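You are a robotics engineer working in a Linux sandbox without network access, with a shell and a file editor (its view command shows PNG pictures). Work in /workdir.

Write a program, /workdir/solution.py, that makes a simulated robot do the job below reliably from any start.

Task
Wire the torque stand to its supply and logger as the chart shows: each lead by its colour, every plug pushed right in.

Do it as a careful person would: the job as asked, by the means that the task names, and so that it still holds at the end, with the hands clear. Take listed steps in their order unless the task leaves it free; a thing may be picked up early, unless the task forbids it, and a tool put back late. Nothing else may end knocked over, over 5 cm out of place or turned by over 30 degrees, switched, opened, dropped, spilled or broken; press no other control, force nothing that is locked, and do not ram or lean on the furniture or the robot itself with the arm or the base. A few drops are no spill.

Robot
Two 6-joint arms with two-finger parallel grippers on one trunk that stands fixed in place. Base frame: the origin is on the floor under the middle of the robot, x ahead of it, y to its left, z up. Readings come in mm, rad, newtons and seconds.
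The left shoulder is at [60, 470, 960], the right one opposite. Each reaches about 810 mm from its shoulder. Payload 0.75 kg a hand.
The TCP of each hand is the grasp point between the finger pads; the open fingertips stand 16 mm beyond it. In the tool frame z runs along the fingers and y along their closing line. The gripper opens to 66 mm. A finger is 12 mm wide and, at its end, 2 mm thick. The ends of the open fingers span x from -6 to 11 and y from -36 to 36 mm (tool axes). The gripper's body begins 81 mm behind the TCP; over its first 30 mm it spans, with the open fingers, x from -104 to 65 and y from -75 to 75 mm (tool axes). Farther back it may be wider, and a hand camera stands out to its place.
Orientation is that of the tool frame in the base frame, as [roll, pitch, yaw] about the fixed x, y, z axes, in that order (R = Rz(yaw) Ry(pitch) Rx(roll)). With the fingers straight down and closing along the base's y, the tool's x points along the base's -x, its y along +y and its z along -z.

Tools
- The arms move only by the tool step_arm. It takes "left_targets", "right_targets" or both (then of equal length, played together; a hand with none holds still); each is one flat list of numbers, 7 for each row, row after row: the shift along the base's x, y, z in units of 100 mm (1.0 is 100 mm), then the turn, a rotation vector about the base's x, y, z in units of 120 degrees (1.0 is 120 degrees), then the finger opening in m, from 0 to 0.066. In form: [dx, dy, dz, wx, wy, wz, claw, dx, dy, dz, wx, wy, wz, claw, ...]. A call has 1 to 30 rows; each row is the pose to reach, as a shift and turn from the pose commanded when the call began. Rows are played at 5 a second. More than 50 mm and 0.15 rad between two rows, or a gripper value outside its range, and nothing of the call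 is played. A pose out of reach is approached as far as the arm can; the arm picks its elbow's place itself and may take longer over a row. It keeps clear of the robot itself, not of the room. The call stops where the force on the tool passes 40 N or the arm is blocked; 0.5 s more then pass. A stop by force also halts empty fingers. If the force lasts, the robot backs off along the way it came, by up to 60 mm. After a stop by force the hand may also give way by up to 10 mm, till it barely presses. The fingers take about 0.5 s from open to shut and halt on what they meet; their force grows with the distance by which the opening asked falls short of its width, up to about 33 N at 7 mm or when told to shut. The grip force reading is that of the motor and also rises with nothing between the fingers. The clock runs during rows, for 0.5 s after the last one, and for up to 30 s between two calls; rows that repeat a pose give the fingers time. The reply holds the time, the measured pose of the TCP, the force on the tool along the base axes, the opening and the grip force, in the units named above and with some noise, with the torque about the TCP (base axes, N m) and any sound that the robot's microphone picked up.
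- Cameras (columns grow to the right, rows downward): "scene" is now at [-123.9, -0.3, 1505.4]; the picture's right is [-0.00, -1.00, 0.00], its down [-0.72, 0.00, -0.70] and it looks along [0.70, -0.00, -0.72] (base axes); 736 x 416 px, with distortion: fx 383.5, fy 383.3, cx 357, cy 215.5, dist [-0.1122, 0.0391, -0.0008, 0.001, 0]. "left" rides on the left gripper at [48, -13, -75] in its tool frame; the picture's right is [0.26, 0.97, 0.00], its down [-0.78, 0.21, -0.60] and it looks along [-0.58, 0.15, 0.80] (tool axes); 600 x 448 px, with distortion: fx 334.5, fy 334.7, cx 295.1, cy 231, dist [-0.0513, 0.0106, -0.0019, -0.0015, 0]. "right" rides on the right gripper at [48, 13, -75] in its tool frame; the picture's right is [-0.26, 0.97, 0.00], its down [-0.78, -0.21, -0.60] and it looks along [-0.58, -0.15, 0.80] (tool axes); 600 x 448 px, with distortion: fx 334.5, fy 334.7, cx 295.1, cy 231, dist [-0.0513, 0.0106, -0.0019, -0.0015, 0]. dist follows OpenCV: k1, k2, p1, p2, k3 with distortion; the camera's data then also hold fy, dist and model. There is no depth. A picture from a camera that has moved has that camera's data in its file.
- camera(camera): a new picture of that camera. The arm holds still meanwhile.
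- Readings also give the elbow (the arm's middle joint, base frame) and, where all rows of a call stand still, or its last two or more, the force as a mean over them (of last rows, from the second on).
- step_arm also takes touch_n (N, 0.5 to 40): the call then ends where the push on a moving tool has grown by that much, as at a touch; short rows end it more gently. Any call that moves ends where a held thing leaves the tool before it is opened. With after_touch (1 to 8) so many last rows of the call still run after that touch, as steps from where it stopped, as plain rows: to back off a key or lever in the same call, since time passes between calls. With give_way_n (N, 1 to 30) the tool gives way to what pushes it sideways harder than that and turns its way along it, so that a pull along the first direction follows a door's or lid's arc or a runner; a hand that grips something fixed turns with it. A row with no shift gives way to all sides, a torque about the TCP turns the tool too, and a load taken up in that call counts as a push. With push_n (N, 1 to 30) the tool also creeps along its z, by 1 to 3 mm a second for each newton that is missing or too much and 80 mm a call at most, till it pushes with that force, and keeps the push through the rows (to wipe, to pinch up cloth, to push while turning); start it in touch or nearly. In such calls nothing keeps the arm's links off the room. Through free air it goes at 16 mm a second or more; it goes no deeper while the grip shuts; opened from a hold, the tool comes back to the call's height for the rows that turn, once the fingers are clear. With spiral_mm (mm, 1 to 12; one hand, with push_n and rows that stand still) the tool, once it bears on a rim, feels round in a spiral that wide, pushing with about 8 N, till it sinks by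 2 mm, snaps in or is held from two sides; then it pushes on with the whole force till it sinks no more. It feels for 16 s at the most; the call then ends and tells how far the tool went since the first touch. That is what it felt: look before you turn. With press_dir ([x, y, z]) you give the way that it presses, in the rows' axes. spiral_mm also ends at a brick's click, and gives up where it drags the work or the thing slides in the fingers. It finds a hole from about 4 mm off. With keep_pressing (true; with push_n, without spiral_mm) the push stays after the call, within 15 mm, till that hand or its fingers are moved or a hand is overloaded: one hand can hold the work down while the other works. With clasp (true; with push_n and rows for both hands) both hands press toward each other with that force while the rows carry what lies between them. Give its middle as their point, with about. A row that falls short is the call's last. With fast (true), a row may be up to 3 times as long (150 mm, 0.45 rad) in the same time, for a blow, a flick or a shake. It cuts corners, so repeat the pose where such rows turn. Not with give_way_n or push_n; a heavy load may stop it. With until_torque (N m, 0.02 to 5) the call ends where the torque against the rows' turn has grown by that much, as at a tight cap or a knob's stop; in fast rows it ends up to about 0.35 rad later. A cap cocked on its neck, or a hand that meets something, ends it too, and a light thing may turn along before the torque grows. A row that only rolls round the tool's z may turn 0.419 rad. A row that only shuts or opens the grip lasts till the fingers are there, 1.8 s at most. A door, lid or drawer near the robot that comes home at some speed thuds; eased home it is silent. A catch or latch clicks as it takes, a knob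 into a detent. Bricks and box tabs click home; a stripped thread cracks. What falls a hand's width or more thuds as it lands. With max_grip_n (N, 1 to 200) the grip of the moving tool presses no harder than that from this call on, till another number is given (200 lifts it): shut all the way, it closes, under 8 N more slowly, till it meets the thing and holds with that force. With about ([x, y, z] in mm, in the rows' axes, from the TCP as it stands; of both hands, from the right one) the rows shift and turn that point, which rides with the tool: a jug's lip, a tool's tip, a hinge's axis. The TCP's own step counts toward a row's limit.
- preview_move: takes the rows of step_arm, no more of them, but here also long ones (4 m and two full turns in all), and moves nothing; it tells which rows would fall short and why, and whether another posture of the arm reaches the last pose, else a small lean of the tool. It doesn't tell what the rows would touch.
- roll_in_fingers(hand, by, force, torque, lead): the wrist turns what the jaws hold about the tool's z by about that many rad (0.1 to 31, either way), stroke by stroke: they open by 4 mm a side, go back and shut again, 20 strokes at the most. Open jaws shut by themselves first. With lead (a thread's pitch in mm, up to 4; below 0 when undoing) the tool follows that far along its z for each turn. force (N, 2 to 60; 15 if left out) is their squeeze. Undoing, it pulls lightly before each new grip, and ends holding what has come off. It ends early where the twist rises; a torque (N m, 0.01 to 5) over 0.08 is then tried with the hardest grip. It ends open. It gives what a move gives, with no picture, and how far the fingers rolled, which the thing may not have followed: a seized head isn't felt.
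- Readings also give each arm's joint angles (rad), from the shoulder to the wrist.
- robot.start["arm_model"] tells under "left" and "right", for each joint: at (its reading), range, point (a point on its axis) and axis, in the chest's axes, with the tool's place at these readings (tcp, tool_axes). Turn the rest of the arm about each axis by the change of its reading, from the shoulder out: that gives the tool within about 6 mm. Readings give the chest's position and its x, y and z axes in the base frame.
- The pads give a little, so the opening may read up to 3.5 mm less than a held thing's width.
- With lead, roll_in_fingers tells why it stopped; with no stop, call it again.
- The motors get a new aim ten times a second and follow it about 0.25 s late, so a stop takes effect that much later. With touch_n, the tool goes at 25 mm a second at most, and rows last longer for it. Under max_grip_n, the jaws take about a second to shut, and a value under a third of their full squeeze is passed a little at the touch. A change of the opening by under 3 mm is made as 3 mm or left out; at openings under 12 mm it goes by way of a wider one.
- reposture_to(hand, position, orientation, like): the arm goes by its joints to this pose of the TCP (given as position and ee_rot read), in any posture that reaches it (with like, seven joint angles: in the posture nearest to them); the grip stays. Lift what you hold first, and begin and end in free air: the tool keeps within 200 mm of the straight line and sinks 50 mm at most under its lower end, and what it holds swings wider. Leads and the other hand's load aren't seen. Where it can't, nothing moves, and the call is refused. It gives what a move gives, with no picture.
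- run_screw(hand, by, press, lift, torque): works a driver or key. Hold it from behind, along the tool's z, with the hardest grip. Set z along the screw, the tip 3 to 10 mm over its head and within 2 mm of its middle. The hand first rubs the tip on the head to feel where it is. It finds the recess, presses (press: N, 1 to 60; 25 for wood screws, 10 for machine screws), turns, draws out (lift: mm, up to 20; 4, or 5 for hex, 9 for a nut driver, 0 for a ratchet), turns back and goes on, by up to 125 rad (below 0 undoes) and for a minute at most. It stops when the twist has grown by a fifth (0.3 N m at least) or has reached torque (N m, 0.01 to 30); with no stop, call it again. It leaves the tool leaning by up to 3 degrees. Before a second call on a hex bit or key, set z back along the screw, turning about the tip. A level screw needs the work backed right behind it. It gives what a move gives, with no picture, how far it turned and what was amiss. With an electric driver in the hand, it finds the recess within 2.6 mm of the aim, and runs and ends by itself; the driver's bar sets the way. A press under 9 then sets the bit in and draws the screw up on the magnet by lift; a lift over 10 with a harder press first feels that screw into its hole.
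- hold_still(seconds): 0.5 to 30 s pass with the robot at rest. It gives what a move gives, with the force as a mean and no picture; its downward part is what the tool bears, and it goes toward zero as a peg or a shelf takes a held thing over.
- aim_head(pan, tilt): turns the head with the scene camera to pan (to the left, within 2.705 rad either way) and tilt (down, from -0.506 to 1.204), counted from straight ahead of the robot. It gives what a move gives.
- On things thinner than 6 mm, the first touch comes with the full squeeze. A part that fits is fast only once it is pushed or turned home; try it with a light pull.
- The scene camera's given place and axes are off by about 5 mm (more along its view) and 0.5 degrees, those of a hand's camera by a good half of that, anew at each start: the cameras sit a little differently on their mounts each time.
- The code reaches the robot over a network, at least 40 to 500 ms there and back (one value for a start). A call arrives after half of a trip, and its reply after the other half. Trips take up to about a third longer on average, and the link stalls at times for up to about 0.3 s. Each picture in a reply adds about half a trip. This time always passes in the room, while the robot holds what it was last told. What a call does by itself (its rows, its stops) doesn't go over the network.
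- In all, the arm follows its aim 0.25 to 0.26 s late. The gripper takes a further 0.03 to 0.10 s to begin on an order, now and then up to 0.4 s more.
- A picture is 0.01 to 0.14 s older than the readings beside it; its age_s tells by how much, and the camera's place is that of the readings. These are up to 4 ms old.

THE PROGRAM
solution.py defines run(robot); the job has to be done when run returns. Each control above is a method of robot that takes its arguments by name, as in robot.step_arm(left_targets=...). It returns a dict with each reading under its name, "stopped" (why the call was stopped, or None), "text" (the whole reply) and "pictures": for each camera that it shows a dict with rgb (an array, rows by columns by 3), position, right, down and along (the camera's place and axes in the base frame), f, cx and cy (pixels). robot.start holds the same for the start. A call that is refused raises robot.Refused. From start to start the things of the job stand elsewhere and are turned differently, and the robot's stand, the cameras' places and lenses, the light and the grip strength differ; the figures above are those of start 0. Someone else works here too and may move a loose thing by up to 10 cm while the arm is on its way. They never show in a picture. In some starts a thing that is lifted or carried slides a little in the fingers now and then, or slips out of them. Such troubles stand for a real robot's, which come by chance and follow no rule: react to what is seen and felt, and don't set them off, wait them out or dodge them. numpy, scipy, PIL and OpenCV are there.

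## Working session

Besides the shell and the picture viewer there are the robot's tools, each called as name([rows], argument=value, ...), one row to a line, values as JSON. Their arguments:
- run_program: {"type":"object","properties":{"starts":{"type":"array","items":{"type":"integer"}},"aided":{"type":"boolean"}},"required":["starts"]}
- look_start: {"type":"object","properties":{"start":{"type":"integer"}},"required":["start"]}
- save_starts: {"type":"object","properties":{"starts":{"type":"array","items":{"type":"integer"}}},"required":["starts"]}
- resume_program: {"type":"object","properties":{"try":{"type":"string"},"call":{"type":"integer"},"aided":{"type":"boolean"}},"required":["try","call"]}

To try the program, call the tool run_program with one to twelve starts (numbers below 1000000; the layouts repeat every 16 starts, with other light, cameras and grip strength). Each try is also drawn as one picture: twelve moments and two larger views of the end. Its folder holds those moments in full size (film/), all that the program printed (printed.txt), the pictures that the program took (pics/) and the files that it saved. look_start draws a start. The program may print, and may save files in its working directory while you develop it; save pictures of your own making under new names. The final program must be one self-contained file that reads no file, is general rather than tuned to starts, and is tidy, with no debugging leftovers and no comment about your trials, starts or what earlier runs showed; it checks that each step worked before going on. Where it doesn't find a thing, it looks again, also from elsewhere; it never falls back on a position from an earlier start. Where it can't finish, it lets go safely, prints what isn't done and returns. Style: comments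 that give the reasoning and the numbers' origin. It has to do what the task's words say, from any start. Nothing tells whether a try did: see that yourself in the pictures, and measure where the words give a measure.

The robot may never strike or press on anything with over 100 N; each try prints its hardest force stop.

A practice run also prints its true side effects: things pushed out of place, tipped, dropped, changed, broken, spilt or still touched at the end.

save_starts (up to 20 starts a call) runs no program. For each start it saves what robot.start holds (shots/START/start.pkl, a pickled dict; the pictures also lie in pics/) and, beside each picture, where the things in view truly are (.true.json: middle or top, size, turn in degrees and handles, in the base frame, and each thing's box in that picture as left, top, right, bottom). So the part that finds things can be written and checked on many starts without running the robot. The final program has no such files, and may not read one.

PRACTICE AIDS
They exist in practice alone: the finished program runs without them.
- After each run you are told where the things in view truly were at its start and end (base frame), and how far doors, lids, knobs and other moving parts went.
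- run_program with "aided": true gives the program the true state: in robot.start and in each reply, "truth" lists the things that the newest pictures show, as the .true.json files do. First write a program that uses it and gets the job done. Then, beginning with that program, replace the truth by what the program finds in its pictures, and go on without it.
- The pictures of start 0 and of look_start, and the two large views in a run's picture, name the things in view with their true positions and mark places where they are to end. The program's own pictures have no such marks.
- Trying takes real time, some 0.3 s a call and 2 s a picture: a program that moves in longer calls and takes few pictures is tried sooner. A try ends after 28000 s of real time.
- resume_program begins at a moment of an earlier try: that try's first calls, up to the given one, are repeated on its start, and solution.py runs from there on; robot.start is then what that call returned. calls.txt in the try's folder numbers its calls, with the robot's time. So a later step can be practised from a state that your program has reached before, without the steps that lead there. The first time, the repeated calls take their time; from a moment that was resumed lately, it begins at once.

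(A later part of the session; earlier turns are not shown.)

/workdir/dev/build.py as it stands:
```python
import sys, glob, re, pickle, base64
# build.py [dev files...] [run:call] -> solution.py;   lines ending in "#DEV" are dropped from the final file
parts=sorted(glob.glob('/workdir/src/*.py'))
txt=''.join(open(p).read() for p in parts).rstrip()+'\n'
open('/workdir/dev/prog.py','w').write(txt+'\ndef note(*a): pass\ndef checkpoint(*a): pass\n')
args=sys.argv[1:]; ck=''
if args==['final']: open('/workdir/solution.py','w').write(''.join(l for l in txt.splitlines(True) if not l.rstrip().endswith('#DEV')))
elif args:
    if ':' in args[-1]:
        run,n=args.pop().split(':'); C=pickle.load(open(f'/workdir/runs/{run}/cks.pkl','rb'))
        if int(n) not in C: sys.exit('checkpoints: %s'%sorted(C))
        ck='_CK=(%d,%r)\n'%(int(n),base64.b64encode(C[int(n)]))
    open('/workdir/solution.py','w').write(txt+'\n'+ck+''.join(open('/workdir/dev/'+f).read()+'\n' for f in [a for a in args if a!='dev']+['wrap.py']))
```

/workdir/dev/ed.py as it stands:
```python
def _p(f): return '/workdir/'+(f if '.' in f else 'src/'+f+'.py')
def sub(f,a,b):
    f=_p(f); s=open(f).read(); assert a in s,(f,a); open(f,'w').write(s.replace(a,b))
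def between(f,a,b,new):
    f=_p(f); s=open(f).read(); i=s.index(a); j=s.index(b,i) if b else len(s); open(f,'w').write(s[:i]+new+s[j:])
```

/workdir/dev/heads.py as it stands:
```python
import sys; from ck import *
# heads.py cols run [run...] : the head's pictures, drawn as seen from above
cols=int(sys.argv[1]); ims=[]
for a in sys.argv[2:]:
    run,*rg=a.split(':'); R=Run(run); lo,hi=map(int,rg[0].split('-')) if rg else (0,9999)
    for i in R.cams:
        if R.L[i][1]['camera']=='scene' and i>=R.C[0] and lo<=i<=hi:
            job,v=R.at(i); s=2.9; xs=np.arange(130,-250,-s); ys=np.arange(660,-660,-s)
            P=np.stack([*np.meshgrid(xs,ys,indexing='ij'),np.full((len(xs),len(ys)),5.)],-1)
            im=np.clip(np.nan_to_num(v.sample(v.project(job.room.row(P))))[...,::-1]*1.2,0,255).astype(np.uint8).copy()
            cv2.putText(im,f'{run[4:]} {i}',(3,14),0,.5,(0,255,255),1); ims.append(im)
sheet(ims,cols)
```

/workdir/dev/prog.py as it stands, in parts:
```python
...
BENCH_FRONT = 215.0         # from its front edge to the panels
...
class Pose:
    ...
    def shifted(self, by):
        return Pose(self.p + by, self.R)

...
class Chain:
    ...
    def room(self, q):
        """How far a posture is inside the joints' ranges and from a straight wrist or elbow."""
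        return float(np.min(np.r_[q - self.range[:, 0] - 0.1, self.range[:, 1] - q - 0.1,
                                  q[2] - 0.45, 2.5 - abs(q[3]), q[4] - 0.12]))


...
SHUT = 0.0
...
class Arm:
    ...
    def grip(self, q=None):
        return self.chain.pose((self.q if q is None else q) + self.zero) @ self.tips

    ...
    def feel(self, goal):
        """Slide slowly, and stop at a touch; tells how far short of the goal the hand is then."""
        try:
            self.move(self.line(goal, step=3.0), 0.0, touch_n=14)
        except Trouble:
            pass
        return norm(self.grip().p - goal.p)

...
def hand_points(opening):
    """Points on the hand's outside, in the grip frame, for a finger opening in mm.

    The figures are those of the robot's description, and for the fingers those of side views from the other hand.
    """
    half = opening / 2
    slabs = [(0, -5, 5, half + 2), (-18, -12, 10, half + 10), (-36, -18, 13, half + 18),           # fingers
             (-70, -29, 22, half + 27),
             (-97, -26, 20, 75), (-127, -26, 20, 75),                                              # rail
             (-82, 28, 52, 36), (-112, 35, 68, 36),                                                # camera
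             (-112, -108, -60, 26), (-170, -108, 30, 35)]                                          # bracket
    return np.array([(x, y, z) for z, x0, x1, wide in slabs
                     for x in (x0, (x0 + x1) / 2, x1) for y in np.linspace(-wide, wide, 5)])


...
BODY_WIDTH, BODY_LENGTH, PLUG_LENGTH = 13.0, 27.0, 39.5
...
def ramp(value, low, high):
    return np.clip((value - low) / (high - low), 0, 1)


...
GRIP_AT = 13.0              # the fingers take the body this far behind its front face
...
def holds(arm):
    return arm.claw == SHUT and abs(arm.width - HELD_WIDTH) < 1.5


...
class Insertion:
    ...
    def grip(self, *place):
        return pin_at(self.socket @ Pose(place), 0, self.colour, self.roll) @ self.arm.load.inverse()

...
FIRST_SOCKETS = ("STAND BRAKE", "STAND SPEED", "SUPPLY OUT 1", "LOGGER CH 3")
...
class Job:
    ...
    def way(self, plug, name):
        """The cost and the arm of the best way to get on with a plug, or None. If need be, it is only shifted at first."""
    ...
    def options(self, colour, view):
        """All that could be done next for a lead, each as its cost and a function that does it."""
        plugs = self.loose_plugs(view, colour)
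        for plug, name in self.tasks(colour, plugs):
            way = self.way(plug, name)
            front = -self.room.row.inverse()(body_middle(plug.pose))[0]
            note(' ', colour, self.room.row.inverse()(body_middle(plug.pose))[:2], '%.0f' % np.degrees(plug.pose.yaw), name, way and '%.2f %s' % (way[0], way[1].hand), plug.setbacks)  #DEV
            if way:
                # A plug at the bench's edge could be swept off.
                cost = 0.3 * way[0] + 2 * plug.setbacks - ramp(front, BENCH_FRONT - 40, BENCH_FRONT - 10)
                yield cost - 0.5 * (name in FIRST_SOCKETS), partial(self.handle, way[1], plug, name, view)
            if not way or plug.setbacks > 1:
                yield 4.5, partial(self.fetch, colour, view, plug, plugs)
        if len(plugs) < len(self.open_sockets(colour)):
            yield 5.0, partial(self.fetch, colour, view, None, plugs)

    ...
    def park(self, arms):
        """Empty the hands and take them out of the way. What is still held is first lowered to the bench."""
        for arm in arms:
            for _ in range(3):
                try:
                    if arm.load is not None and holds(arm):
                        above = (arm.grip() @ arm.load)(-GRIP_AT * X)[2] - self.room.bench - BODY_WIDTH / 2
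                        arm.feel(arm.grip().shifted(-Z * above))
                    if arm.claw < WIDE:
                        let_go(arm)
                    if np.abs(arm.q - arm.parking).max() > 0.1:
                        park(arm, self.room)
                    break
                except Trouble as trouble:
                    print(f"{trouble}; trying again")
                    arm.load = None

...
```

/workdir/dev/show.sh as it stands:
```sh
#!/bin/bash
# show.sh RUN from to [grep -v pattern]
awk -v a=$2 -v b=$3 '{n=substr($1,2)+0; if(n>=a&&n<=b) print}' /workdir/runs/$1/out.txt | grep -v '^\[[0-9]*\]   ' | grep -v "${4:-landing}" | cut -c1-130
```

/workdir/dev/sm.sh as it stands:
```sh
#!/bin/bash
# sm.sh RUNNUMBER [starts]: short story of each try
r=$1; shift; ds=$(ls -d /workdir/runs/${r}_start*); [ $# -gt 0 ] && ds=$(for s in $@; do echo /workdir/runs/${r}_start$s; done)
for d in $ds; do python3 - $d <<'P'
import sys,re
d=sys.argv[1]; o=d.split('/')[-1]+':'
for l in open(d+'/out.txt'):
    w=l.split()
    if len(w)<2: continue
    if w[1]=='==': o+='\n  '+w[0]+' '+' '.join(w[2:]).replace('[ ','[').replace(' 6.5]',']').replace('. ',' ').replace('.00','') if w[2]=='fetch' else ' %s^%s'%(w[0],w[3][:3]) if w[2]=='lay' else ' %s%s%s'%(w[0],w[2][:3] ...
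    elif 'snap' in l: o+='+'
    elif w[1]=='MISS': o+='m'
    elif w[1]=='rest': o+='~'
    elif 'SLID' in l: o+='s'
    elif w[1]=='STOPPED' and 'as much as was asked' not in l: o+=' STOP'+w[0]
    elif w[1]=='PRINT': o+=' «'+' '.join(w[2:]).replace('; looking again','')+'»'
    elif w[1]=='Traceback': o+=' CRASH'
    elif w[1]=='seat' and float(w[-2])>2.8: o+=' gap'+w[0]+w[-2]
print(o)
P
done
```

View /workdir/tmp/a.png

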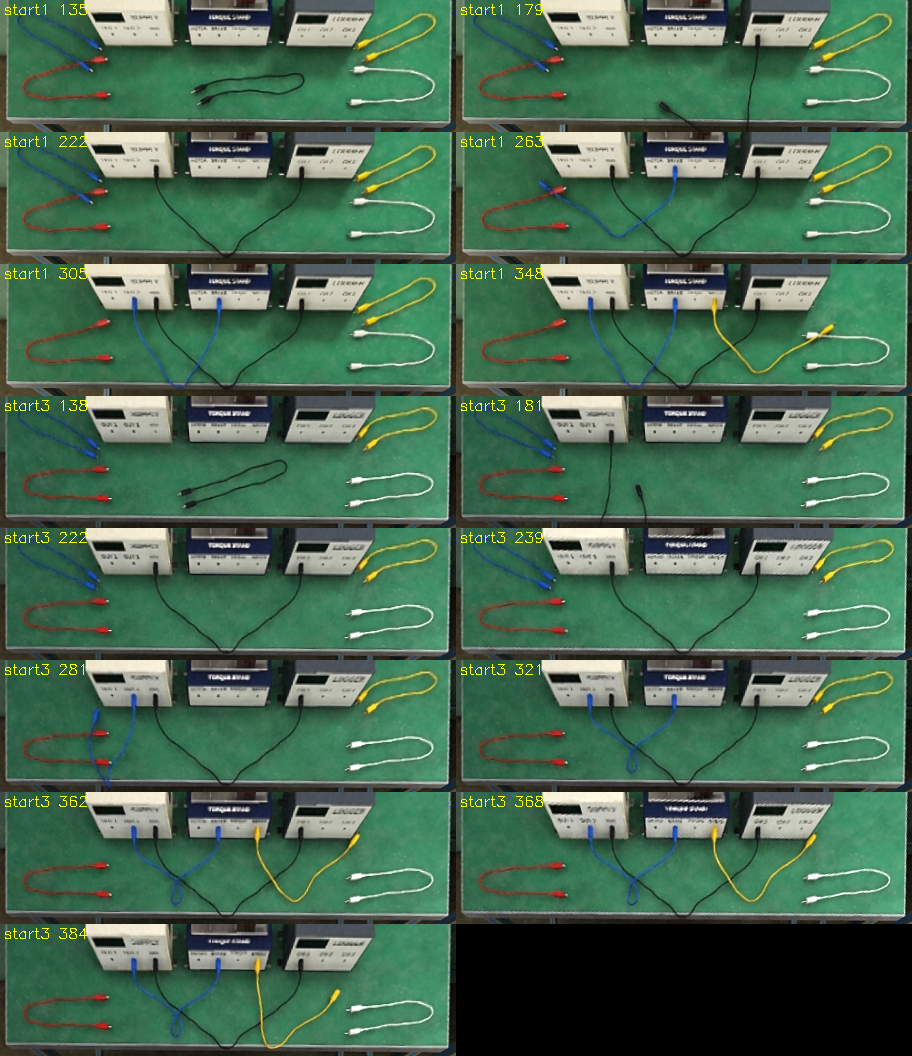

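```bash
cd /workdir/dev; cat > /tmp/e.py <<'E'
from ed import *
sub('45_clear','''    return np.array([(x, y, z) for z, x0, x1, wide in slabs
                     for x in (x0, (x0 + x1) / 2, x1) for y in np.linspace(-wide, wide, 5)])
''','''    # No more than 10 mm apart, or a box's corner could come between them.
    return np.array([(x, y, z) for z, x0, x1, wide in slabs
                     for x in np.linspace(x0, x1, (x1 - x0) // 10 + 2) for y in np.linspace(-wide, wide, int(wide / 5) + 2)])
''')
sub('90_job','''cost = 0.3 * way[0] + 2 * plug.setbacks - ramp(front, BENCH_FRONT - 40, BENCH_FRONT - 10)
                yield cost - 0.5 * (name in FIRST_SOCKETS)''','''cost = 0.3 * way[0] + 0.6 * plug.setbacks ** 2 - 1.5 * ramp(front, BENCH_FRONT - 40, BENCH_FRONT - 10)
                yield cost - 0.8 * (name in FIRST_SOCKETS)''')
sub('90_job','''                    if arm.load is not None and holds(arm):
                        above = (arm.grip() @ arm.load)(-GRIP_AT * X)[2] - self.room.bench - BODY_WIDTH / 2
                        arm.feel(arm.grip().shifted(-Z * above))
''','''                    if arm.claw == SHUT and arm.width > 1.5:
                        arm.feel(arm.grip().shifted(Z * min(self.room.bench + 5 - arm.grip().p[2], 0)))
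''')
E
PYTHONPATH=$PYTHONPATH:. python3 /tmp/e.py; cd ..; python3 dev/build.py; time PYTHONPATH=$PYTHONPATH:dev python3 dev/u3.py 2>&1 | cut -c1-200 | tail -20; python3 dev/build.py dev
```

```text
0 redl n5 z0.00,0.00 d258 c71 | whir n5 z0.00,0.00 d253 c29 | blul n5 z0.42,0.11 d257 c16 | yelr n5 z0.15,0.03 d244 c12 0.6l 0.5l* 0.5r* 0.7r 0.6l* 0.5l 0.6r 0.7r* 2.6
1 redl n5 z0.00,0.00 d256 c11 | whir n5 z0.00,0.00 d253 c24 | blul n5 z0.00,0.00 d258 c49 | yelr n5 z0.15,0.02 d240 c10 0.6l 0.5l* 0.5r* 0.6r 0.6l* 0.5l 0.5r 0.6r* 1.9
2 redl n5 z0.00,0.00 d232 c54 | whir n5 z0.00,0.00 d248 c62 | blul n5 z0.10,0.11 d248 c3 | yelr n5 z0.28,0.10 d250 c8 0.6l 0.5l* 0.6r* 1.7r 0.6l* 0.5l 0.6r 0.7r* 3.2
3 redl n5 z0.00,0.00 d253 c26 | whir n3 z0.00,0.00 d116 c8 | blul n5 z0.15,0.01 d258 c12 | yelr n5 z0.26,0.13 d246 c4 0.6l 0.5l* 0.5r* 0.6r 0.7l* 0.5l 0.5r 0.6r* 3.2
4 redl n5 z0.00,0.00 d254 c81 | whir n5 z0.00,0.00 d256 c92 | blul n5 z0.00,0.00 d258 c24 | yelr n5 z0.06,0.14 d250 c8 0.6l 0.5l* 0.5r* 0.7r 0.6l* 0.5l 0.5r 0.6r* 2.5
5 redl n5 z0.00,0.00 d256 c108 | whir n5 z0.00,0.00 d249 c17 | blul n5 z0.15,0.01 d258 c6 | yelr n5 z0.13,0.07 d258 c5 0.7l 0.5l* 0.5r* 0.6r 0.7l* 0.6l 0.5r 0.6r* 2.5
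6 redl n5 z0.00,0.00 d248 c33 | whir n5 z0.00,0.00 d258 c26 | blul n5 z0.00,0.00 d254 c3 | yelr n5 z0.00,0.00 d258 c18 0.6l 0.5l* 0.5r* 0.7r 0.7l* 0.5l 0.5r 0.6r* 1.6
7 redl n5 z-0.28,-0.08 d255 c5 | whir n5 z0.00,0.00 d256 c58 | blul n5 z0.15,0.01 d258 c4 | yelr n5 z0.45,0.05 d244 c13 0.5l 0.4l* 0.5r* 0.6r 0.6l* 0.4l 0.5r 0.6r* 3.5
8 redl n5 z0.00,0.00 d253 c58 | whir n5 z0.00,0.00 d259 c106 | blul n5 z0.00,0.00 d258 c30 | yelr n5 z0.00,0.00 d247 c27 0.6l 0.5l* 0.5r* 0.7r 0.7l* 0.5l 0.5r 0.6r* 2.6
9 redl n5 z0.00,0.00 d256 c45 | whir n5 z0.00,0.00 d255 c82 | blul n5 z0.15,-0.02 d258 c6 | yelr n5 z0.11,0.10 d252 c9 0.5l 0.5l* 0.5r* 0.7r 0.6l* 0.5l 0.6r 0.7r* 2.5
10 redl n5 z0.00,0.00 d255 c64 | whir n5 z0.00,0.00 d252 c93 | blul n5 z0.14,0.06 d258 c5 | yelr n5 z0.00,0.00 d249 c47 0.6l 0.5l* 0.5r* 0.6r 0.6l* 0.5l 0.5r 0.6r* 2.2
11 redl n5 z0.00,0.00 d254 c39 | whir n5 z0.00,0.00 d250 c46 | blul n5 z0.32,0.07 d256 c6 | yelr n5 z0.15,0.03 d239 c10 0.6l 0.4l* 0.4r* 0.6r 0.6l* 0.4l 0.5r 0.6r* 2.8
12 redl n3 z0.00,0.00 d202 c11 | whir n5 z0.00,0.00 d253 c52 | blul n5 z0.29,0.07 d258 c8 | yelr n5 z0.14,0.04 d240 c8 0.6l 0.5l* 0.5r* 0.6r 0.6l* 0.5l 0.5r 0.6r* 2.1
13 redl n5 z0.00,0.00 d254 c82 | whir n5 z0.00,0.00 d253 c109 | blul n5 z0.15,0.00 d258 c8 | yelr n5 z0.06,-0.13 d254 c60 0.7l 0.5l* 0.5r* 0.7r 0.7l* 0.6l 0.5r 0.6r* 2.6
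14 redl n5 z0.00,0.00 d251 c59 | whir n5 z0.00,0.00 d251 c65 | blul n5 z0.15,-0.00 d257 c9 | yelr n5 z0.11,0.28 d241 c3 0.6l 0.5l* 0.5r* 0.6r 0.6l* 0.5l 0.5r 0.6r* 2.4
15 redl n5 z0.12,-0.08 d252 c15 | whir n5 z0.00,0.00 d251 c26 | blul n5 z0.15,-0.02 d258 c8 | yelr n5 z0.15,-0.01 d245 c15 0.6l 0.5l* 0.5r* 0.6r 0.6l* 0.5l 0.5r 0.6r* 2.6
real	1m52.456s
user	1m58.354s
sys	0m5.937s
```

run_program(starts=[2,5,7,10,12,15])

```text
start 2: the program ran to its end; ended at 1299 s after 649 calls; force stops 0; side effects: none; picture: runs/027_start2/film.png
truly, at the start (base frame, mm): red lead middle [326.0, 432.0, 742.0]; red plug middle [354.0, 302.0, 746.0], turned 21.0 degrees; red plug middle [390.0, 316.0, 746.0], turned 21.0 degrees; blue lead middle [502.0, 446.0, 743.0]; blue plug middle [456.0, 318.0, 746.0], turned -17.0 degrees; blue plug middle [493.0, 307.0, 746.0], turned -17.0 degrees; black lead middle [433.0, 69.0, 742.0]; black plug middle [441.0, 220.0, 746.0], turned 16.0 degrees; black plug middle [478.0, 230.0, 746.0], turned 16.0 degrees; yellow lead middle [481.0, -124.0, 743.0]; yellow plug middle [435.0, -4.0, 746.0], turned 15.0 degrees; yellow plug middle [471.0, 6.0, 746.0], turned 15.0 degrees; white lead middle [349.0, -260.0, 743.0]; white plug middle [365.0, -127.0, 746.0], turned -15.0 degrees; white plug middle [402.0, -137.0, 746.0], turned -15.0 degrees
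truly, at the end (base frame, mm): red lead middle [422.0, 301.0, 768.0]; red plug middle [510.0, 181.0, 782.0], turned 90.0 degrees; red plug middle [509.0, 419.0, 782.0], turned 92.0 degrees; blue lead middle [389.0, 241.0, 757.0]; blue plug middle [509.0, 127.0, 781.0], turned 89.0 degrees; blue plug middle [509.0, 360.0, 781.0], turned 90.0 degrees; black lead middle [391.0, 106.0, 755.0]; black plug middle [512.0, 300.0, 782.0], turned -90.0 degrees; black plug middle [512.0, -100.0, 782.0], turned -90.0 degrees; yellow lead middle [394.0, -72.0, 759.0]; yellow plug middle [512.0, 19.0, 782.0], turned -90.0 degrees; yellow plug middle [512.0, -160.0, 782.0], turned -89.0 degrees; white lead middle [370.0, -222.0, 749.0]; white plug middle [492.0, -187.0, 746.0], turned -89.0 degrees; white plug middle [507.0, -220.0, 781.0], turned -90.0 degrees
dev: stopped after troubles

start 5: the program ran to its end; ended at 1081 s after 547 calls; force stops 0; side effects: none; picture: runs/027_start5/film.png
truly, at the start (base frame, mm): red lead middle [377.0, 332.0, 743.0]; red plug middle [372.0, 200.0, 746.0], turned 6.0 degrees; red plug middle [409.0, 204.0, 746.0], turned 6.0 degrees; blue lead middle [478.0, 113.0, 743.0]; blue plug middle [429.0, -16.0, 746.0], turned -13.0 degrees; blue plug middle [466.0, -24.0, 746.0], turned -13.0 degrees; black lead middle [344.0, -197.0, 742.0]; black plug middle [336.0, -30.0, 746.0], turned -4.0 degrees; black plug middle [374.0, -33.0, 746.0], turned -4.0 degrees; yellow lead middle [472.0, -281.0, 744.0]; yellow plug middle [461.0, -154.0, 746.0], turned -3.0 degrees; yellow plug middle [499.0, -156.0, 746.0], turned -3.0 degrees; white lead middle [476.0, -389.0, 743.0]; white plug middle [454.0, -257.0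, 746.0], turned 1.0 degrees; white plug middle [492.0, -256.0, 746.0], turned 1.0 degrees
truly, at the end (base frame, mm): red lead middle [391.0, 218.0, 750.0]; red plug middle [507.0, 256.0, 746.0], turned 136.0 degrees; red plug middle [509.0, 270.0, 782.0], turned 90.0 degrees; blue lead middle [388.0, 93.0, 758.0]; blue plug middle [509.0, -23.0, 781.0], turned 89.0 degrees; blue plug middle [509.0, 210.0, 782.0], turned 90.0 degrees; black lead middle [387.0, -48.0, 757.0]; black plug middle [512.0, 150.0, 782.0], turned -89.0 degrees; black plug middle [512.0, -250.0, 782.0], turned -90.0 degrees; yellow lead middle [392.0, -220.0, 760.0]; yellow plug middle [512.0, -131.0, 782.0], turned -90.0 degrees; yellow plug middle [512.0, -310.0, 782.0], turned -90.0 degrees; white lead middle [455.0, -210.0, 783.0]; white plug middle [512.0, -77.0, 782.0], turned 79.0 degrees; white plug middle [512.0, -370.0, 782.0], turned -91.0 degrees
dev: stopped after troubles

start 7: the program ran to its end; ended at 1124 s after 668 calls; force stops 1, the hardest at 40 N; side effects: none; picture: runs/027_start7/film.png
truly, at the start (base frame, mm): red lead middle [255.0, 450.0, 743.0]; red plug middle [272.0, 319.0, 746.0], turned 16.0 degrees; red plug middle [309.0, 329.0, 746.0], turned 16.0 degrees; blue lead middle [384.0, 332.0, 743.0]; blue plug middle [342.0, 202.0, 746.0], turned -10.0 degrees; blue plug middle [379.0, 195.0, 746.0], turned -10.0 degrees; black lead middle [286.0, 12.0, 742.0]; black plug middle [264.0, 173.0, 746.0], turned 11.0 degrees; black plug middle [302.0, 181.0, 746.0], turned 11.0 degrees; yellow lead middle [394.0, -141.0, 743.0]; yellow plug middle [342.0, -33.0, 746.0], turned 35.0 degrees; yellow plug middle [373.0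, -11.0, 746.0], turned 35.0 degrees; white lead middle [316.0, -330.0, 743.0]; white plug middle [276.0, -202.0, 746.0], turned 9.0 degrees; white plug middle [314.0, -196.0, 746.0], turned 9.0 degrees
truly, at the end (base frame, mm): red lead middle [294.0, 254.0, 763.0]; red plug middle [409.0, 131.0, 782.0], turned 88.0 degrees; red plug middle [409.0, 370.0, 782.0], turned 90.0 degrees; blue lead middle [288.0, 191.0, 758.0]; blue plug middle [410.0, 77.0, 782.0], turned 90.0 degrees; blue plug middle [409.0, 310.0, 781.0], turned 90.0 degrees; black lead middle [288.0, 53.0, 755.0]; black plug middle [412.0, 250.0, 782.0], turned -89.0 degrees; black plug middle [412.0, -150.0, 782.0], turned -90.0 degrees; yellow lead middle [295.0, -112.0, 758.0]; yellow plug middle [412.0, -31.0, 782.0], turned -90.0 degrees; yellow plug middle [412.0, -210.0, 782.0], turned -90.0 degrees; white lead middle [305.0, -124.0, 764.0]; white plug middle [412.0, 23.0, 782.0], turned -90.0 degrees; white plug middle [412.0, -270.0, 782.0], turned -90.0 degrees
all five leads are wired

start 10: the program ran to its end; ended at 1031 s after 633 calls; force stops 0; side effects: none; picture: runs/027_start10/film.png
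truly, at the start (base frame, mm): red lead middle [371.0, 368.0, 743.0]; red plug middle [313.0, 248.0, 746.0], turned -17.0 degrees; red plug middle [350.0, 237.0, 746.0], turned -17.0 degrees; blue lead middle [432.0, 192.0, 743.0]; blue plug middle [407.0, 57.0, 746.0], turned -2.0 degrees; blue plug middle [445.0, 55.0, 746.0], turned -2.0 degrees; black lead middle [247.0, -91.0, 717.0]; black plug middle [327.0, 47.0, 747.0], turned -35.0 degrees; black plug middle [356.0, 24.0, 746.0], turned -40.0 degrees; yellow lead middle [340.0, -174.0, 743.0]; yellow plug middle [381.0, -51.0, 746.0], turned -27.0 degrees; yellow plug middle [415.0, -68.0, 746.0], turned -27.0 degrees; white lead middle [337.0, -412.0, 743.0]; white plug middle [315.0, -280.0, 746.0], turned 1.0 degrees; white plug middle [353.0, -279.0, 746.0], turned 1.0 degrees
truly, at the end (base frame, mm): red lead middle [343.0, 203.0, 763.0]; red plug middle [460.0, 81.0, 782.0], turned 90.0 degrees; red plug middle [459.0, 320.0, 782.0], turned 90.0 degrees; blue lead middle [338.0, 143.0, 759.0]; blue plug middle [459.0, 27.0, 781.0], turned 89.0 degrees; blue plug middle [459.0, 260.0, 782.0], turned 91.0 degrees; black lead middle [337.0, 1.0, 757.0]; black plug middle [462.0, 200.0, 782.0], turned -89.0 degrees; black plug middle [462.0, -200.0, 782.0], turned -90.0 degrees; yellow lead middle [343.0, -171.0, 759.0]; yellow plug middle [462.0, -81.0, 782.0], turned -90.0 degrees; yellow plug middle [462.0, -260.0, 782.0], turned -90.0 degrees; white lead middle [355.0, -174.0, 764.0]; white plug middle [462.0, -27.0, 782.0], turned -90.0 degrees; white plug middle [462.0, -320.0, 782.0], turned -90.0 degrees
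all five leads are wired

start 12: the program ran to its end; ended at 1340 s after 675 calls; force stops 1, the hardest at 40 N; side effects: none; picture: runs/027_start12/film.png
truly, at the start (base frame, mm): red lead middle [270.0, 388.0, 741.0]; red plug middle [315.0, 263.0, 746.0], turned 28.0 degrees; red plug middle [348.0, 281.0, 746.0], turned 28.0 degrees; blue lead middle [441.0, 324.0, 743.0]; blue plug middle [400.0, 194.0, 746.0], turned -14.0 degrees; blue plug middle [437.0, 185.0, 746.0], turned -14.0 degrees; black lead middle [380.0, -153.0, 743.0]; black plug middle [402.0, 13.0, 746.0], turned -14.0 degrees; black plug middle [439.0, 3.0, 746.0], turned -13.0 degrees; yellow lead middle [425.0, -221.0, 743.0]; yellow plug middle [386.0, -97.0, 746.0], turned 9.0 degrees; yellow plug middle [431.0, -91.0, 746.0], turned 3.0 degrees; white lead middle [344.0, -347.0, 743.0]; white plug middle [327.0, -214.0, 746.0], turned -1.0 degrees; white plug middle [363.0, -215.0, 747.0], turned -1.0 degrees
truly, at the end (base frame, mm): red lead middle [381.0, 181.0, 765.0]; red plug middle [459.0, 81.0, 782.0], turned 89.0 degrees; red plug middle [459.0, 320.0, 782.0], turned 91.0 degrees; blue lead middle [338.0, 142.0, 759.0]; blue plug middle [460.0, 27.0, 782.0], turned 90.0 degrees; blue plug middle [459.0, 260.0, 783.0], turned 90.0 degrees; black lead middle [342.0, -5.0, 755.0]; black plug middle [462.0, 200.0, 782.0], turned -90.0 degrees; black plug middle [462.0, -200.0, 782.0], turned -90.0 degrees; yellow lead middle [343.0, -172.0, 759.0]; yellow plug middle [462.0, -81.0, 782.0], turned -90.0 degrees; yellow plug middle [462.0, -260.0, 782.0], turned -90.0 degrees; white lead middle [355.0, -174.0, 763.0]; white plug middle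 [462.0, -27.0, 782.0], turned -90.0 degrees; white plug middle [462.0, -320.0, 782.0], turned -90.0 degrees
all five leads are wired

start 15: the program ran to its end; ended at 1281 s after 620 calls; force stops 0; side effects: none; picture: runs/027_start15/film.png
truly, at the start (base frame, mm): red lead middle [401.0, 342.0, 743.0]; red plug middle [327.0, 233.0, 746.0], turned -26.0 degrees; red plug middle [361.0, 216.0, 746.0], turned -26.0 degrees; blue lead middle [433.0, 274.0, 744.0]; blue plug middle [394.0, 144.0, 746.0], turned -12.0 degrees; blue plug middle [432.0, 137.0, 746.0], turned -12.0 degrees; black lead middle [315.0, -91.0, 742.0]; black plug middle [340.0, 51.0, 746.0], turned 5.0 degrees; black plug middle [378.0, 54.0, 746.0], turned 5.0 degrees; yellow lead middle [395.0, -193.0, 743.0]; yellow plug middle [380.0, -64.0, 746.0], turned -2.0 degrees; yellow plug middle [418.0, -66.0, 746.0], turned -2.0 degrees; white lead middle [289.0, -349.0, 743.0]; white plug middle [295.0, -215.0, 746.0], turned -11.0 degrees; white plug middle [332.0, -222.0, 746.0], turned -11.0 degrees
truly, at the end (base frame, mm): red lead middle [380.0, 248.0, 752.0]; red plug middle [458.0, 347.0, 746.0], turned 154.0 degrees; red plug middle [459.0, 320.0, 782.0], turned 91.0 degrees; blue lead middle [337.0, 138.0, 758.0]; blue plug middle [459.0, 27.0, 782.0], turned 89.0 degrees; blue plug middle [459.0, 260.0, 782.0], turned 91.0 degrees; black lead middle [355.0, 7.0, 757.0]; black plug middle [462.0, 200.0, 782.0], turned -90.0 degrees; black plug middle [462.0, -200.0, 782.0], turned -90.0 degrees; yellow lead middle [343.0, -172.0, 759.0]; yellow plug middle [462.0, -81.0, 782.0], turned -90.0 degrees; yellow plug middle [462.0, -260.0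, 782.0], turned -90.0 degrees; white lead middle [387.0, -172.0, 768.0]; white plug middle [462.0, -27.0, 782.0], turned -90.0 degrees; white plug middle [462.0, -320.0, 782.0], turned -91.0 degrees
dev: stopped after troubles
```

```bash
cd /workdir; dev/sm.sh 027 | sed 's/the commanded pose is now the measured one//g'
```

```text
027_start10: [61]^red [76]^whi [91]^blu [106]^yel [121]blaL+ [163]blaR+ [205]bluL+ [251]bluLmmmmmm+ [351]yelR+ [391]yelRmm+ [448]redL+ [489]redL+ [529]whiR+ [571]whiR+ «all five leads are wired»
027_start12: [64]^red [78]^red [93]^whi [108]^blu [123]^yel [138]blaRs+ [182]blaL+ [224]bluL+
  [267] fetch blue left [-47 426 2.] 13.42 [-120.26 382.9 2 ] «the fingers missed the blue cord or caught more than it»
  [281] fetch blue left [-67 410 2.] 31.11 [-108.9 336.04 2 ] «the fingers missed the blue cord or caught more than it»
  [295] fetch blue left [-71 384 2.] 53.67 [-112.9 310.04 2 ] «the fingers missed the blue cord or caught more than it» [309]bluLmm STOP[361] gap[365]3.06 «something is in the way behind the blue plug» [371]yelR+ [412]yelR «the right hand can't get at the yellow plug»
  [418] fetch yellow right [-69 -312 2.] 86.71 [-112.1 -238.74 2 ] [434]yelR+ [476]redL+ [519]redLs+ [563]whiR+ [604]whiR+ gap[645]3.58+ «all five leads are wired»
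027_start15: [64]^red [79]^whi [94]^blu [109]^yel [124]blaLs+ [168]blaR+ [209]bluL+ [249]bluL+ [289]yelR+ [330]yelR+ [371]redL+ «no hold on the red cord» «no hold on the red cord» «no hold on the red cord»
  [420] fetch red left [-199 284 2.] 11.66 [-125.57 241.18 2 ] «no hold on the red cord» «no hold on the red cord» «no hold on the red cord» [443]whiR+ [485]whiRs+ gap[523]3.09 [527]redL «the left hand can't get at the red plug»
  [533] fetch red left [-177 272 2.] 32.25 [-103.2 314.18 2 ] [550]redL «the left hand can't get at the red plug»
  [556] fetch red left [-97 366 2.] 86.47 [-97.37 281 2 ]
  [572] fetch red left [-193 214 2.] 228.80 [-119.57 171.18 2 ]
  [588] fetch red left [-165 188 2.] 233.13 [-91.57 145.18 2 ]
  [605] fetch red left [-53 162 2.] 212.21 [-126.43 204.82 2 ] «no hold on the red cord»
027_start2: [65]^red [80]^whi [95]^blu [110]^yel [125]blaL+ [165]blaL~ [185]blaL «no black plug where one was seen» [191]blaR+ [230]bluL+ [273]bluL+ [312]yelR+ [352]yelR «the fingers missed the yellow plug or caught a cord with it»
  [372] fetch yellow right [-173 -210 2.] 199.01 [-99.31 -252.37 2 ] «no hold on the yellow cord» [390]yelR «no yellow plug where one was seen»
  [396] fetch yellow right [-19 -378 2.] 11.66 [-92.69 -335.63 2 ] [412]yelR+ [454]redL+ [497]redL+ [542]whiRs STOP[576]m «the white plug is not between the fingers» [585]whiR «no white plug where one was seen» [591]whiR gap[627]7.45 gap[636]7.24 gap[643]7.55 «the white plug doesn't go right into LOGGER CH 3» «no hold on the white cord» «no hold on the white cord»
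027_start5: [63]^red [78]^whi [93]^blu [108]^yel [123]blaL+ [168]blaR+ [210]bluL+ [251]bluL+ [292]yelR+ [333]yelR+ [373]redL+ «no hold on the red cord» «no hold on the red cord» «no hold on the red cord» «no hold on the red cord»
  [421] fetch red left [-195 282 2.] 11.66 [-121.84 238.72 2 ] «no hold on the red cord» «no hold on the red cord» [442]whiR+ [483]whiRss «the right arm does not reach; laying it down again»~ [506]whiR+ «no hold on the red cord» «no hold on the red cord»
027_start7: [63]^red [78]^whi [93]^blu [108]^yel [123]blaL+ [164]blaL~ [184]blaRs+ [227]bluL+ [268]bluLs+ [307]yelRs+ [351]yelR «the right hand can't get at the yellow plug»
  [357] fetch yellow right [-51 -342 2.] 50.99 [-124.68 -299.62 2 ] [373]yelR+ [411]redL+ [450]redL+ [489]whiR+ [533]whiRsmmmmmm STOP[621] gap[625]5.59 «something is in the way behind the white plug» gap[641]4.37+ «all five leads are wired»
```

```bash
cd /workdir; python3 dev/heads.py 2 027_start5:373-373 027_start5:412-416 027_start5:438-442 027_start15:371-371 027_start15:410-414 027_start15:525-575 027_start2:352-372 027_start2:542-600 027_start12:224-267 027_start7:307-351 027_start12:371-412
```

```text
(no output)
```

View /workdir/tmp/a.png

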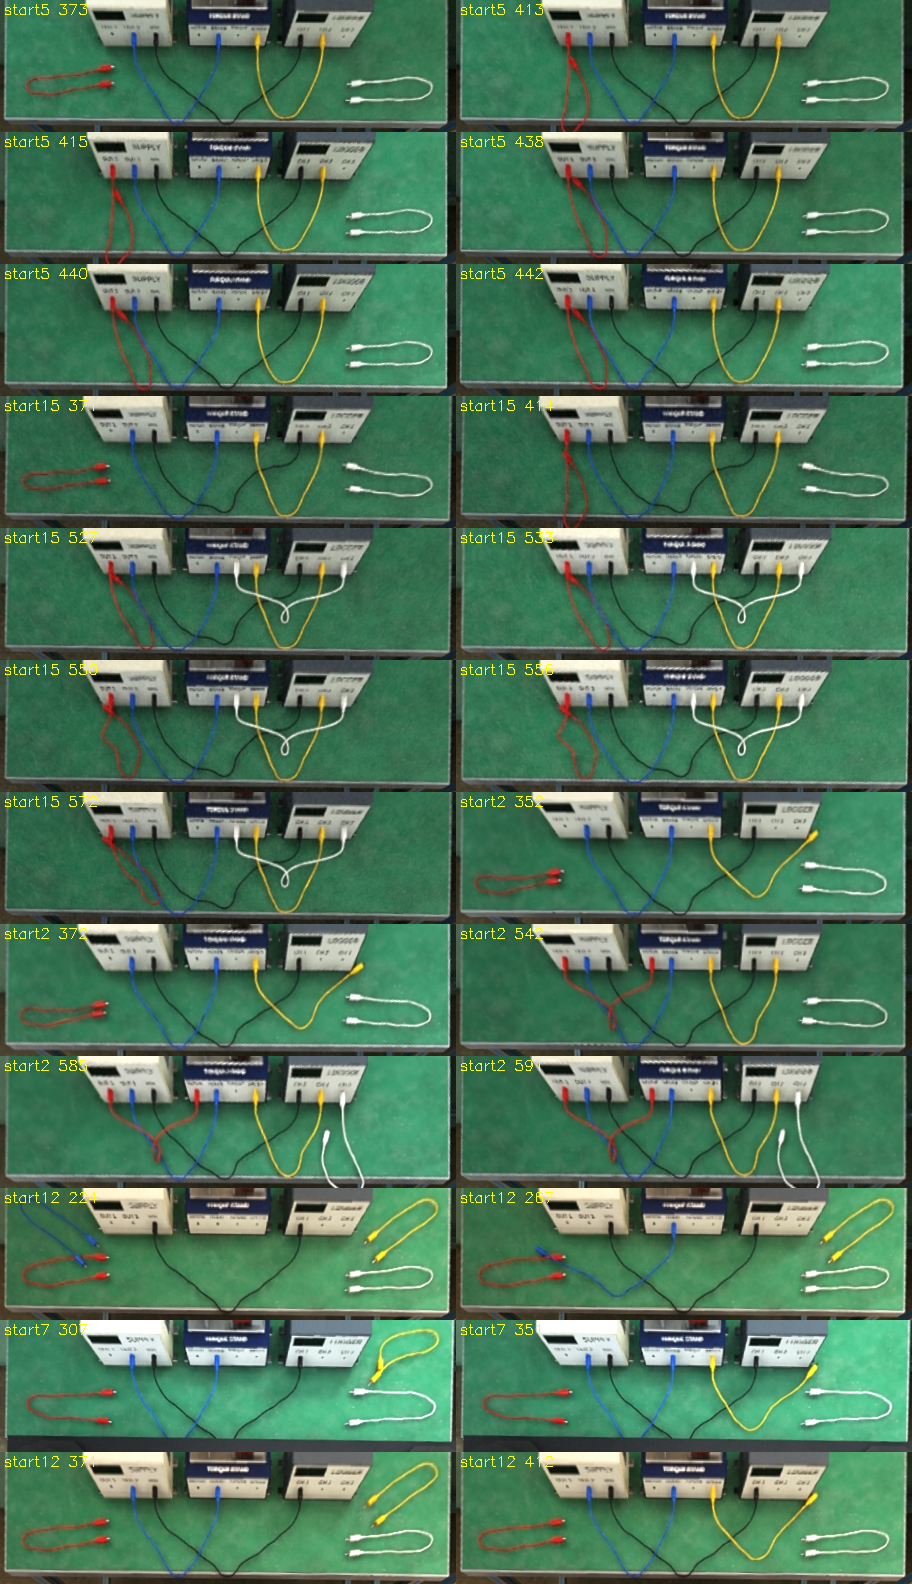

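```bash
cd /workdir; dev/show.sh 027_start2 542 648 "landing\|step -13\|step -8" | cut -c1-110
```

```text
[542] == white right LOGGER CH 3 [ -93.  -372.     6.5] 96.00
[544] hover [-0.73 -4.63  0.  ] -0.90 (0.38, 0.0, 0.0, False)
[546] near [ 0.   -0.26 -0.34] 0.93 z 6.34 offset 0
[549] down [-0.22 -0.16  0.83] [-3.76 -1.44  2.13]
[550] shut 11.80
[552] slid? 0.36 0.70 [ 2.06 -0.24 -3.06] [-0.59 -8.33 -1.1 ]
[552] load [ 2.06 -0.24 -3.06] [-0.59 -8.33 -1.1 ] 0.70 SLID 11.80
[552] covering []
[554] load [0.08 0.01 0.09] [-1.8  -0.15  0.31] 0.79  11.80
[556] load [-0.12  0.05 -0.1 ] [-0.78 -0.06  0.1 ] 0.69  11.80
[556] marks [ 0.01 -0.41] [ 0.08 -0.31] [ 0.02 -0.16]
[559] step -4 [-5.71  4.82 -0.25] [-5.08 -2.95  0.61]
[560] step 1.20 [-0.24  5.39 -0.58] [-5.35 -3.06  0.99]
[561] press 7 [-0.16  5.26 -0.59] [-9.5  -1.72 -0.2 ] 11.80
[561] RANGE -0.36
[566] step -4 [-4.78 -1.36 -0.97] [-4.65 -2.93  0.92]
[567] step 1.20 [ 0.61  0.15 -0.87] [-4.9  -2.68  0.7 ]
[568] press 7 [ 1.54 -1.37 -0.55] [-6.78 -1.51  0.06] 11.80
[569] press 7 [ 3.32 -1.02  0.55] [-6.87 -1.54  0.1 ] 11.80
[570] press 11 [ 5.65 -1.38  1.93] [-10.09  -0.23   0.69] 11.80
[571] press 14 [ 8.03 -1.62  2.62] [-15.01  -2.34   0.87] 11.80
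[572] press 17 [ 8.21 -1.58  2.48] [-16.64  -0.43   1.23] 11.80
[573] press 20 [ 8.84 -1.17  2.71] [-22.13  -1.29   1.54] 11.80
[574] press 23 [ 9.38 -1.34  2.36] [-23.82  -1.4    1.99] 11.80
[575] press 26 [11.87 -1.18  2.87] [-23.63  -0.16   0.69] 11.80
[576] STOPPED stopped in row 3 (right hand): the held thing left the tool; the commanded pose is now the measu
[576] press 29 [13.84 -2.81  4.01] [-35.93  -3.69   4.96] 0.00
[576] MISS [0. 0.] [-1.02  0.55]
[578] PRINT the white plug is not between the fingers; looking again
[585] == white right LOGGER CH 3 [ -13.  -330.     6.5] 162.00
[587] PRINT no white plug where one was seen; looking again
[591] == white right LOGGER CH 3 [-103.  -284.     6.5] -12.00
[593] hover [ 2.48 -0.22  0.  ] -0.52 (0.38, 0.0, 0.0, False)
[595] near [ 0.33 -0.12 -0.63] 0.96 z 6.12 offset 0
[598] down [-0.14 -0.05  0.  ] [-2.44 -2.88  1.64]
[599] shut 11.80
[601] load [-0.13 -0.03 -0.31] [-0.44  0.46 -0.19] 0.83  11.80
[601] covering []
[603] load [ 0.04 -0.   -0.02] [-0.21  0.15  0.01] 0.78  11.80
[605] load [0.16 0.13 0.1 ] [-0.28  0.15  0.17] 0.77  11.80
[605] marks [-0.02 -0.3 ] [-0.01 -0.22] [-0.04 -0.25]
[608] step -4 [-14.97  12.    -3.51] [-23.28  -4.29   8.81]
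[609] step 1.20 [-13.95  12.72  -5.16] [-30.52  -7.73  12.65]
[610] press 7 [-14.13  12.87  -4.63] [-11.35   4.43   9.12] 11.80
[610] RANGE -14.33
[615] step -4 [-2.44  1.54  1.9 ] [-4.76 -2.87  1.76]
[616] step 1.20 [2.4  0.97 2.29] [-5.14 -2.47  2.94]
[617] press 7 [ 9.41 -3.65  4.14] [-4.18 -2.92  0.93] 11.80
[618] press 11 [14.14 -5.6   7.03] [-12.61  -3.79   2.31] 11.80
[619] press 14 [14.7  -5.52  5.24] [-22.93  -4.44   4.89] 11.80
[620] press 17 [14.69 -5.55  4.96] [-23.56  -3.59   4.41] 11.80
[621] press 20 [14.7  -5.56  4.86] [-25.64  -3.28   2.57] 11.80
[622] press 23 [15.41 -5.6   3.68] [-28.34  -2.86   2.38] 11.80
[623] press 26 [16.41 -5.69  2.58] [-30.1   -1.83   0.19] 11.80
[627] seat LOGGER CH 3 7.45 0.32
[630] behind 12.00
[631] press 11 [ 6.94 -0.25  0.3 ] [-16.07  -1.87   8.76] 12.00
[632] press 14 [15.52  0.01  5.9 ] [-11.01   0.74   5.11] 11.80
[636] seat LOGGER CH 3 7.24 0.45
[639] behind 0.00
[643] seat LOGGER CH 3 7.55 0.40
[643] PRINT the white plug doesn't go right into LOGGER CH 3; looking again
[647] PRINT no hold on the white cord; looking again
```

```bash
cd /workdir; dev/show.sh 027_start10 251 345 "landing\|step -13\|step -8\|step -4" | cut -c1-100; dev/show.sh 027_start7 533 645 "landing\|step -13\|step -8\|step -4" | cut -c1-100
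```

```text
[251] == blue left SUPPLY OUT 2 [-41.  408.    6.5] 54.00
[253] hover [-13.29   0.2    0.  ] -1.27 (0.3, -0.15, 0.0, False)
[255] hover [ 0.57 -0.14  0.  ] -0.11 (0.38, -0.15, 0.0, False)
[257] near [-0.31 -0.59 -0.08] 0.98 z 7.93 offset 0
[260] down [ 1.83 -2.07  0.38] [-3.83  1.08  2.71]
[261] shut 12.00
[263] load [-0.04  0.08  0.06] [-0.61  0.3  -2.38] 0.60  12.00
[263] covering []
[265] load [-0.12  0.04 -0.13] [-0.48  0.07  0.11] 0.59  12.00
[267] load [-0.13  0.02 -0.14] [-0.39  0.08 -0.01] 0.58  12.00
[267] marks [0.33 0.32] [0.34 0.36]
[271] step 1.20 [ 1.31 -6.86  0.6 ] [-4.12  3.24  1.27]
[272] press 7 [ 3.25 -6.84  1.59] [-9.36  1.46  0.58] 12.00
[273] press 7 [ 3.26 -6.84  1.6 ] [-12.44   2.96   3.  ] 12.00
[273] RANGE 3.06
[279] step 1.20 [ 0.3  -0.58  0.07] [-7.01  2.8   2.31]
[280] press 7 [ 0.76 -0.59  0.35] [-14.16   3.5    4.23] 12.00
[281] press 11 [ 0.96 -0.34  0.45] [-15.71   2.39   5.4 ] 12.00
[282] press 14 [ 1.3  -0.29  0.7 ] [-18.71   0.81   5.28] 12.00
[282] MISS [0. 0.] [-0.59  0.35]
[288] step 1.20 [ 0.24 -0.83 -0.11] [-6.62  3.46  2.18]
[289] press 7 [ 0.43 -0.76 -0.11] [-12.66   1.05   3.43] 12.00
[289] MISS [ 0.25 -0.75] [-0.76 -0.11]
[295] step 1.20 [ 0.03  0.54 -2.53] [-6.41  2.98  1.66]
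[296] press 7 [ 0.11  0.65 -2.45] [-9.35  1.88  0.6 ] 12.00
[296] MISS [ 0.5 -1. ] [ 0.65 -2.45]
[302] step 1.20 [-0.09  0.77 -1.26] [-5.25  2.9   1.21]
[303] press 7 [-0.03  1.03 -1.19] [-9.18  1.06  0.48] 12.00
[303] MISS [ 0.5 -0.5] [ 1.03 -1.19]
[309] step 1.20 [0.36 0.41 0.42] [-6.27  2.67  2.19]
[310] press 7 [0.46 0.46 0.62] [-10.68   0.68   1.43] 12.00
[310] MISS [0.5  1.25] [0.46 0.62]
[313] load [ 0.95 -0.46  0.89] [ 0.23  0.19 -0.44] 0.77  12.00
[315] load [-0.04 -0.03 -0.09] [ 0.2   0.13 -0.03] 0.75  12.00
[315] marks [0.14 0.24]
[319] step 1.20 [ 0.34 -5.57  0.11] [-4.28  3.07  1.11]
[320] press 7 [ 1.1  -5.02  0.18] [-8.01  0.98  2.75] 12.00
[321] press 7 [ 1.05 -4.98  0.02] [-9.57  1.35  2.95] 12.00
[321] RANGE 0.85
[327] step 1.20 [ 0.03 -0.69 -0.25] [-6.28  2.85  1.62]
[328] press 7 [ 0.12 -0.05 -0.34] [-10.28   0.66   0.89] 12.00
[328] MISS [0. 0.] [-0.05 -0.34]
[334] step 1.20 [ 0.41 -1.07  1.35] [-5.88  3.04  1.69]
[335] press 7 [ 0.91 -0.81  1.67] [-13.38   2.42   4.33] 12.00
[336] press 11 [ 3.75 -1.44  3.99] [-11.37  -0.29   1.67] 12.00
[337] press 14 [ 5.79 -1.41  3.85] [-17.95   2.58   2.75] 12.00
[338] press 17 [ 5.93 -1.32  3.79] [-21.34   1.25   3.3 ] 12.00
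[339] press 20 [ 7.03 -1.21  3.41] [-26.21   0.87   5.27] 12.00
[340] press 23 [ 8.39 -1.23  3.18] [-27.3    2.91   2.84] 12.00
[341] press 26 [ 8.89 -1.03  3.09] [-30.66   1.27   3.95] 12.00
[342] TEXT heard: snap
[342] press 29 [10.02 -0.83  2.84] [-31.61   0.54   4.33] 12.00
[343] press 32 [12.01 -0.96  2.35] [-34.25   1.72   1.65] 12.00
[533] == white right STAND TORQUE [-155.  -258.     6.5] 18.00
[535] hover [ 2.83 -0.33  0.  ] 4.80 (0.3, 0.3, 0.4, False)
[537] near [-0.02  0.01 -0.55] 0.96 z 6.19 offset 0
[540] down [ 1.54 -0.19  1.22] [1.22 0.74 1.76]
[543] shut 11.90
[545] load [1.18 0.08 1.06] [-0.36  0.44  0.7 ] 0.72  11.90
[545] covering []
[547] slid? 0.46 0.93 [ 0.82 -0.44  2.13] [  0.17 -19.87  -0.7 ]
[547] load [ 0.82 -0.44  2.13] [  0.17 -19.87  -0.7 ] 0.93 SLID 11.90
[549] load [-0.06 -0.02 -0.06] [-0.06  0.08 -0.  ] 0.93  11.90
[549] marks [ 0.14 -0.24] [ 0.05 -0.25] [ 0.09 -0.2 ] [ 0.04 -0.28]
[553] step 1.20 [ 0.01  5.36 -0.07] [-3.78 -3.92  0.98]
[554] press 7 [ 0.06  5.36 -0.11] [-12.15  -5.84   0.4 ] 11.90
[554] RANGE -0.14
[560] step 1.20 [-0.33 -1.47 -2.39] [-7.14 -8.88  0.57]
[561] press 7 [-0.33 -1.47 -2.39] [-10.78  -3.94  -0.48] 11.90
[561] MISS [0. 0.] [-1.47 -2.39]
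[567] step 1.20 [-0.32 -0.59 -1.98] [-7.22 -8.5   0.68]
[568] press 7 [-0.23 -0.62 -1.89] [-11.89  -4.4    0.53] 11.90
[568] MISS [0. 0.] [-0.62 -1.89]
[574] step 1.20 [-0.06 -0.25 -1.91] [-6.86 -8.79  0.77]
[575] press 7 [ 0.01 -0.29 -1.74] [-11.06  -4.35   1.35] 11.90
[575] MISS [0.   0.25] [-0.29 -1.74]
[581] step 1.20 [-0.1  -2.96 -3.49] [-6.62 -8.57  0.86]
[582] press 7 [ 0.03 -2.94 -3.45] [-15.04 -10.     1.84] 11.90
[582] MISS [0.   0.25] [-2.94 -3.45]
[588] step 1.20 [-0.15 -2.96 -2.05] [-6.99 -8.87  1.08]
[589] press 7 [-0.05 -2.65 -2.22] [-14.75 -10.81   1.91] 11.90
[589] MISS [0.   0.25] [-2.65 -2.22]
[592] load [-0.03  0.07 -0.04] [0.04 0.1  0.39] 0.93  11.90
[594] load [ 0.02  0.01 -0.02] [0.03 0.07 0.  ] 0.93  11.90
[594] marks [0.23 0.01] [0.18 0.  ] [0.22 0.07] [0.19 0.01]
[598] step 1.20 [-0.48  5.08 -1.23] [-6.86 -8.64  0.42]
[599] press 7 [-0.04  4.89 -1.06] [-11.06  -4.64   0.99] 11.90
[599] RANGE -0.24
[605] step 1.20 [ 0.02 -2.72 -2.16] [-6.81 -8.64  0.58]
[606] press 7 [ 0.27 -2.73 -2.1 ] [-13.53  -9.37   1.29] 11.90
[606] MISS [0. 0.] [-2.73 -2.1 ]
[612] step 1.20 [ 0.94 -0.72 -1.18] [-7.04 -8.77  0.94]
[613] press 7 [ 1.21 -0.56 -0.98] [-10.78  -5.09   2.12] 11.90
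[614] press 11 [ 1.67 -0.57 -0.93] [-12.68  -2.66   4.49] 11.90
[615] press 14 [ 6.86 -1.19  0.31] [-13.31  -1.29  -0.28] 11.90
[616] press 17 [ 9.05 -1.2   0.7 ] [-22.95  -6.47   1.42] 12.20
[617] press 20 [ 9.28 -1.05  0.61] [-28.49 -10.65   2.76] 12.20
[618] press 23 [ 9.3  -1.06  0.63] [-28.38  -8.54   4.2 ] 12.20
[619] press 26 [ 9.3  -1.06  0.73] [-30.37  -8.     2.84] 12.20
[620] press 29 [ 9.3  -1.06  0.73] [-30.56  -4.     1.94] 12.20
[621] STOPPED stopped in row 3 (right hand): the force on the tool passed its limit at 40 N (the rea
[621] press 32 [ 9.11 -0.93  0.5 ] [-36.46  -9.86   1.53] 11.90
[625] seat STAND TORQUE 5.59 0.73
[627] PRINT something is in the way behind the white plug; looking again
[631] seat SUPPLY OUT 1 1.31 0.98
[633] seat SUPPLY OUT 2 1.24 0.95
[635] seat SUPPLY MON 0.80 0.78
[637] seat STAND MOTOR 0.61 0.97
[639] seat STAND BRAKE 0.09 0.95
[641] seat STAND TORQUE 4.37 0.40
[644] behind 6.20
[645] press 11 [10.11  0.49  0.09] [-13.25   3.77   0.38] 6.20
```

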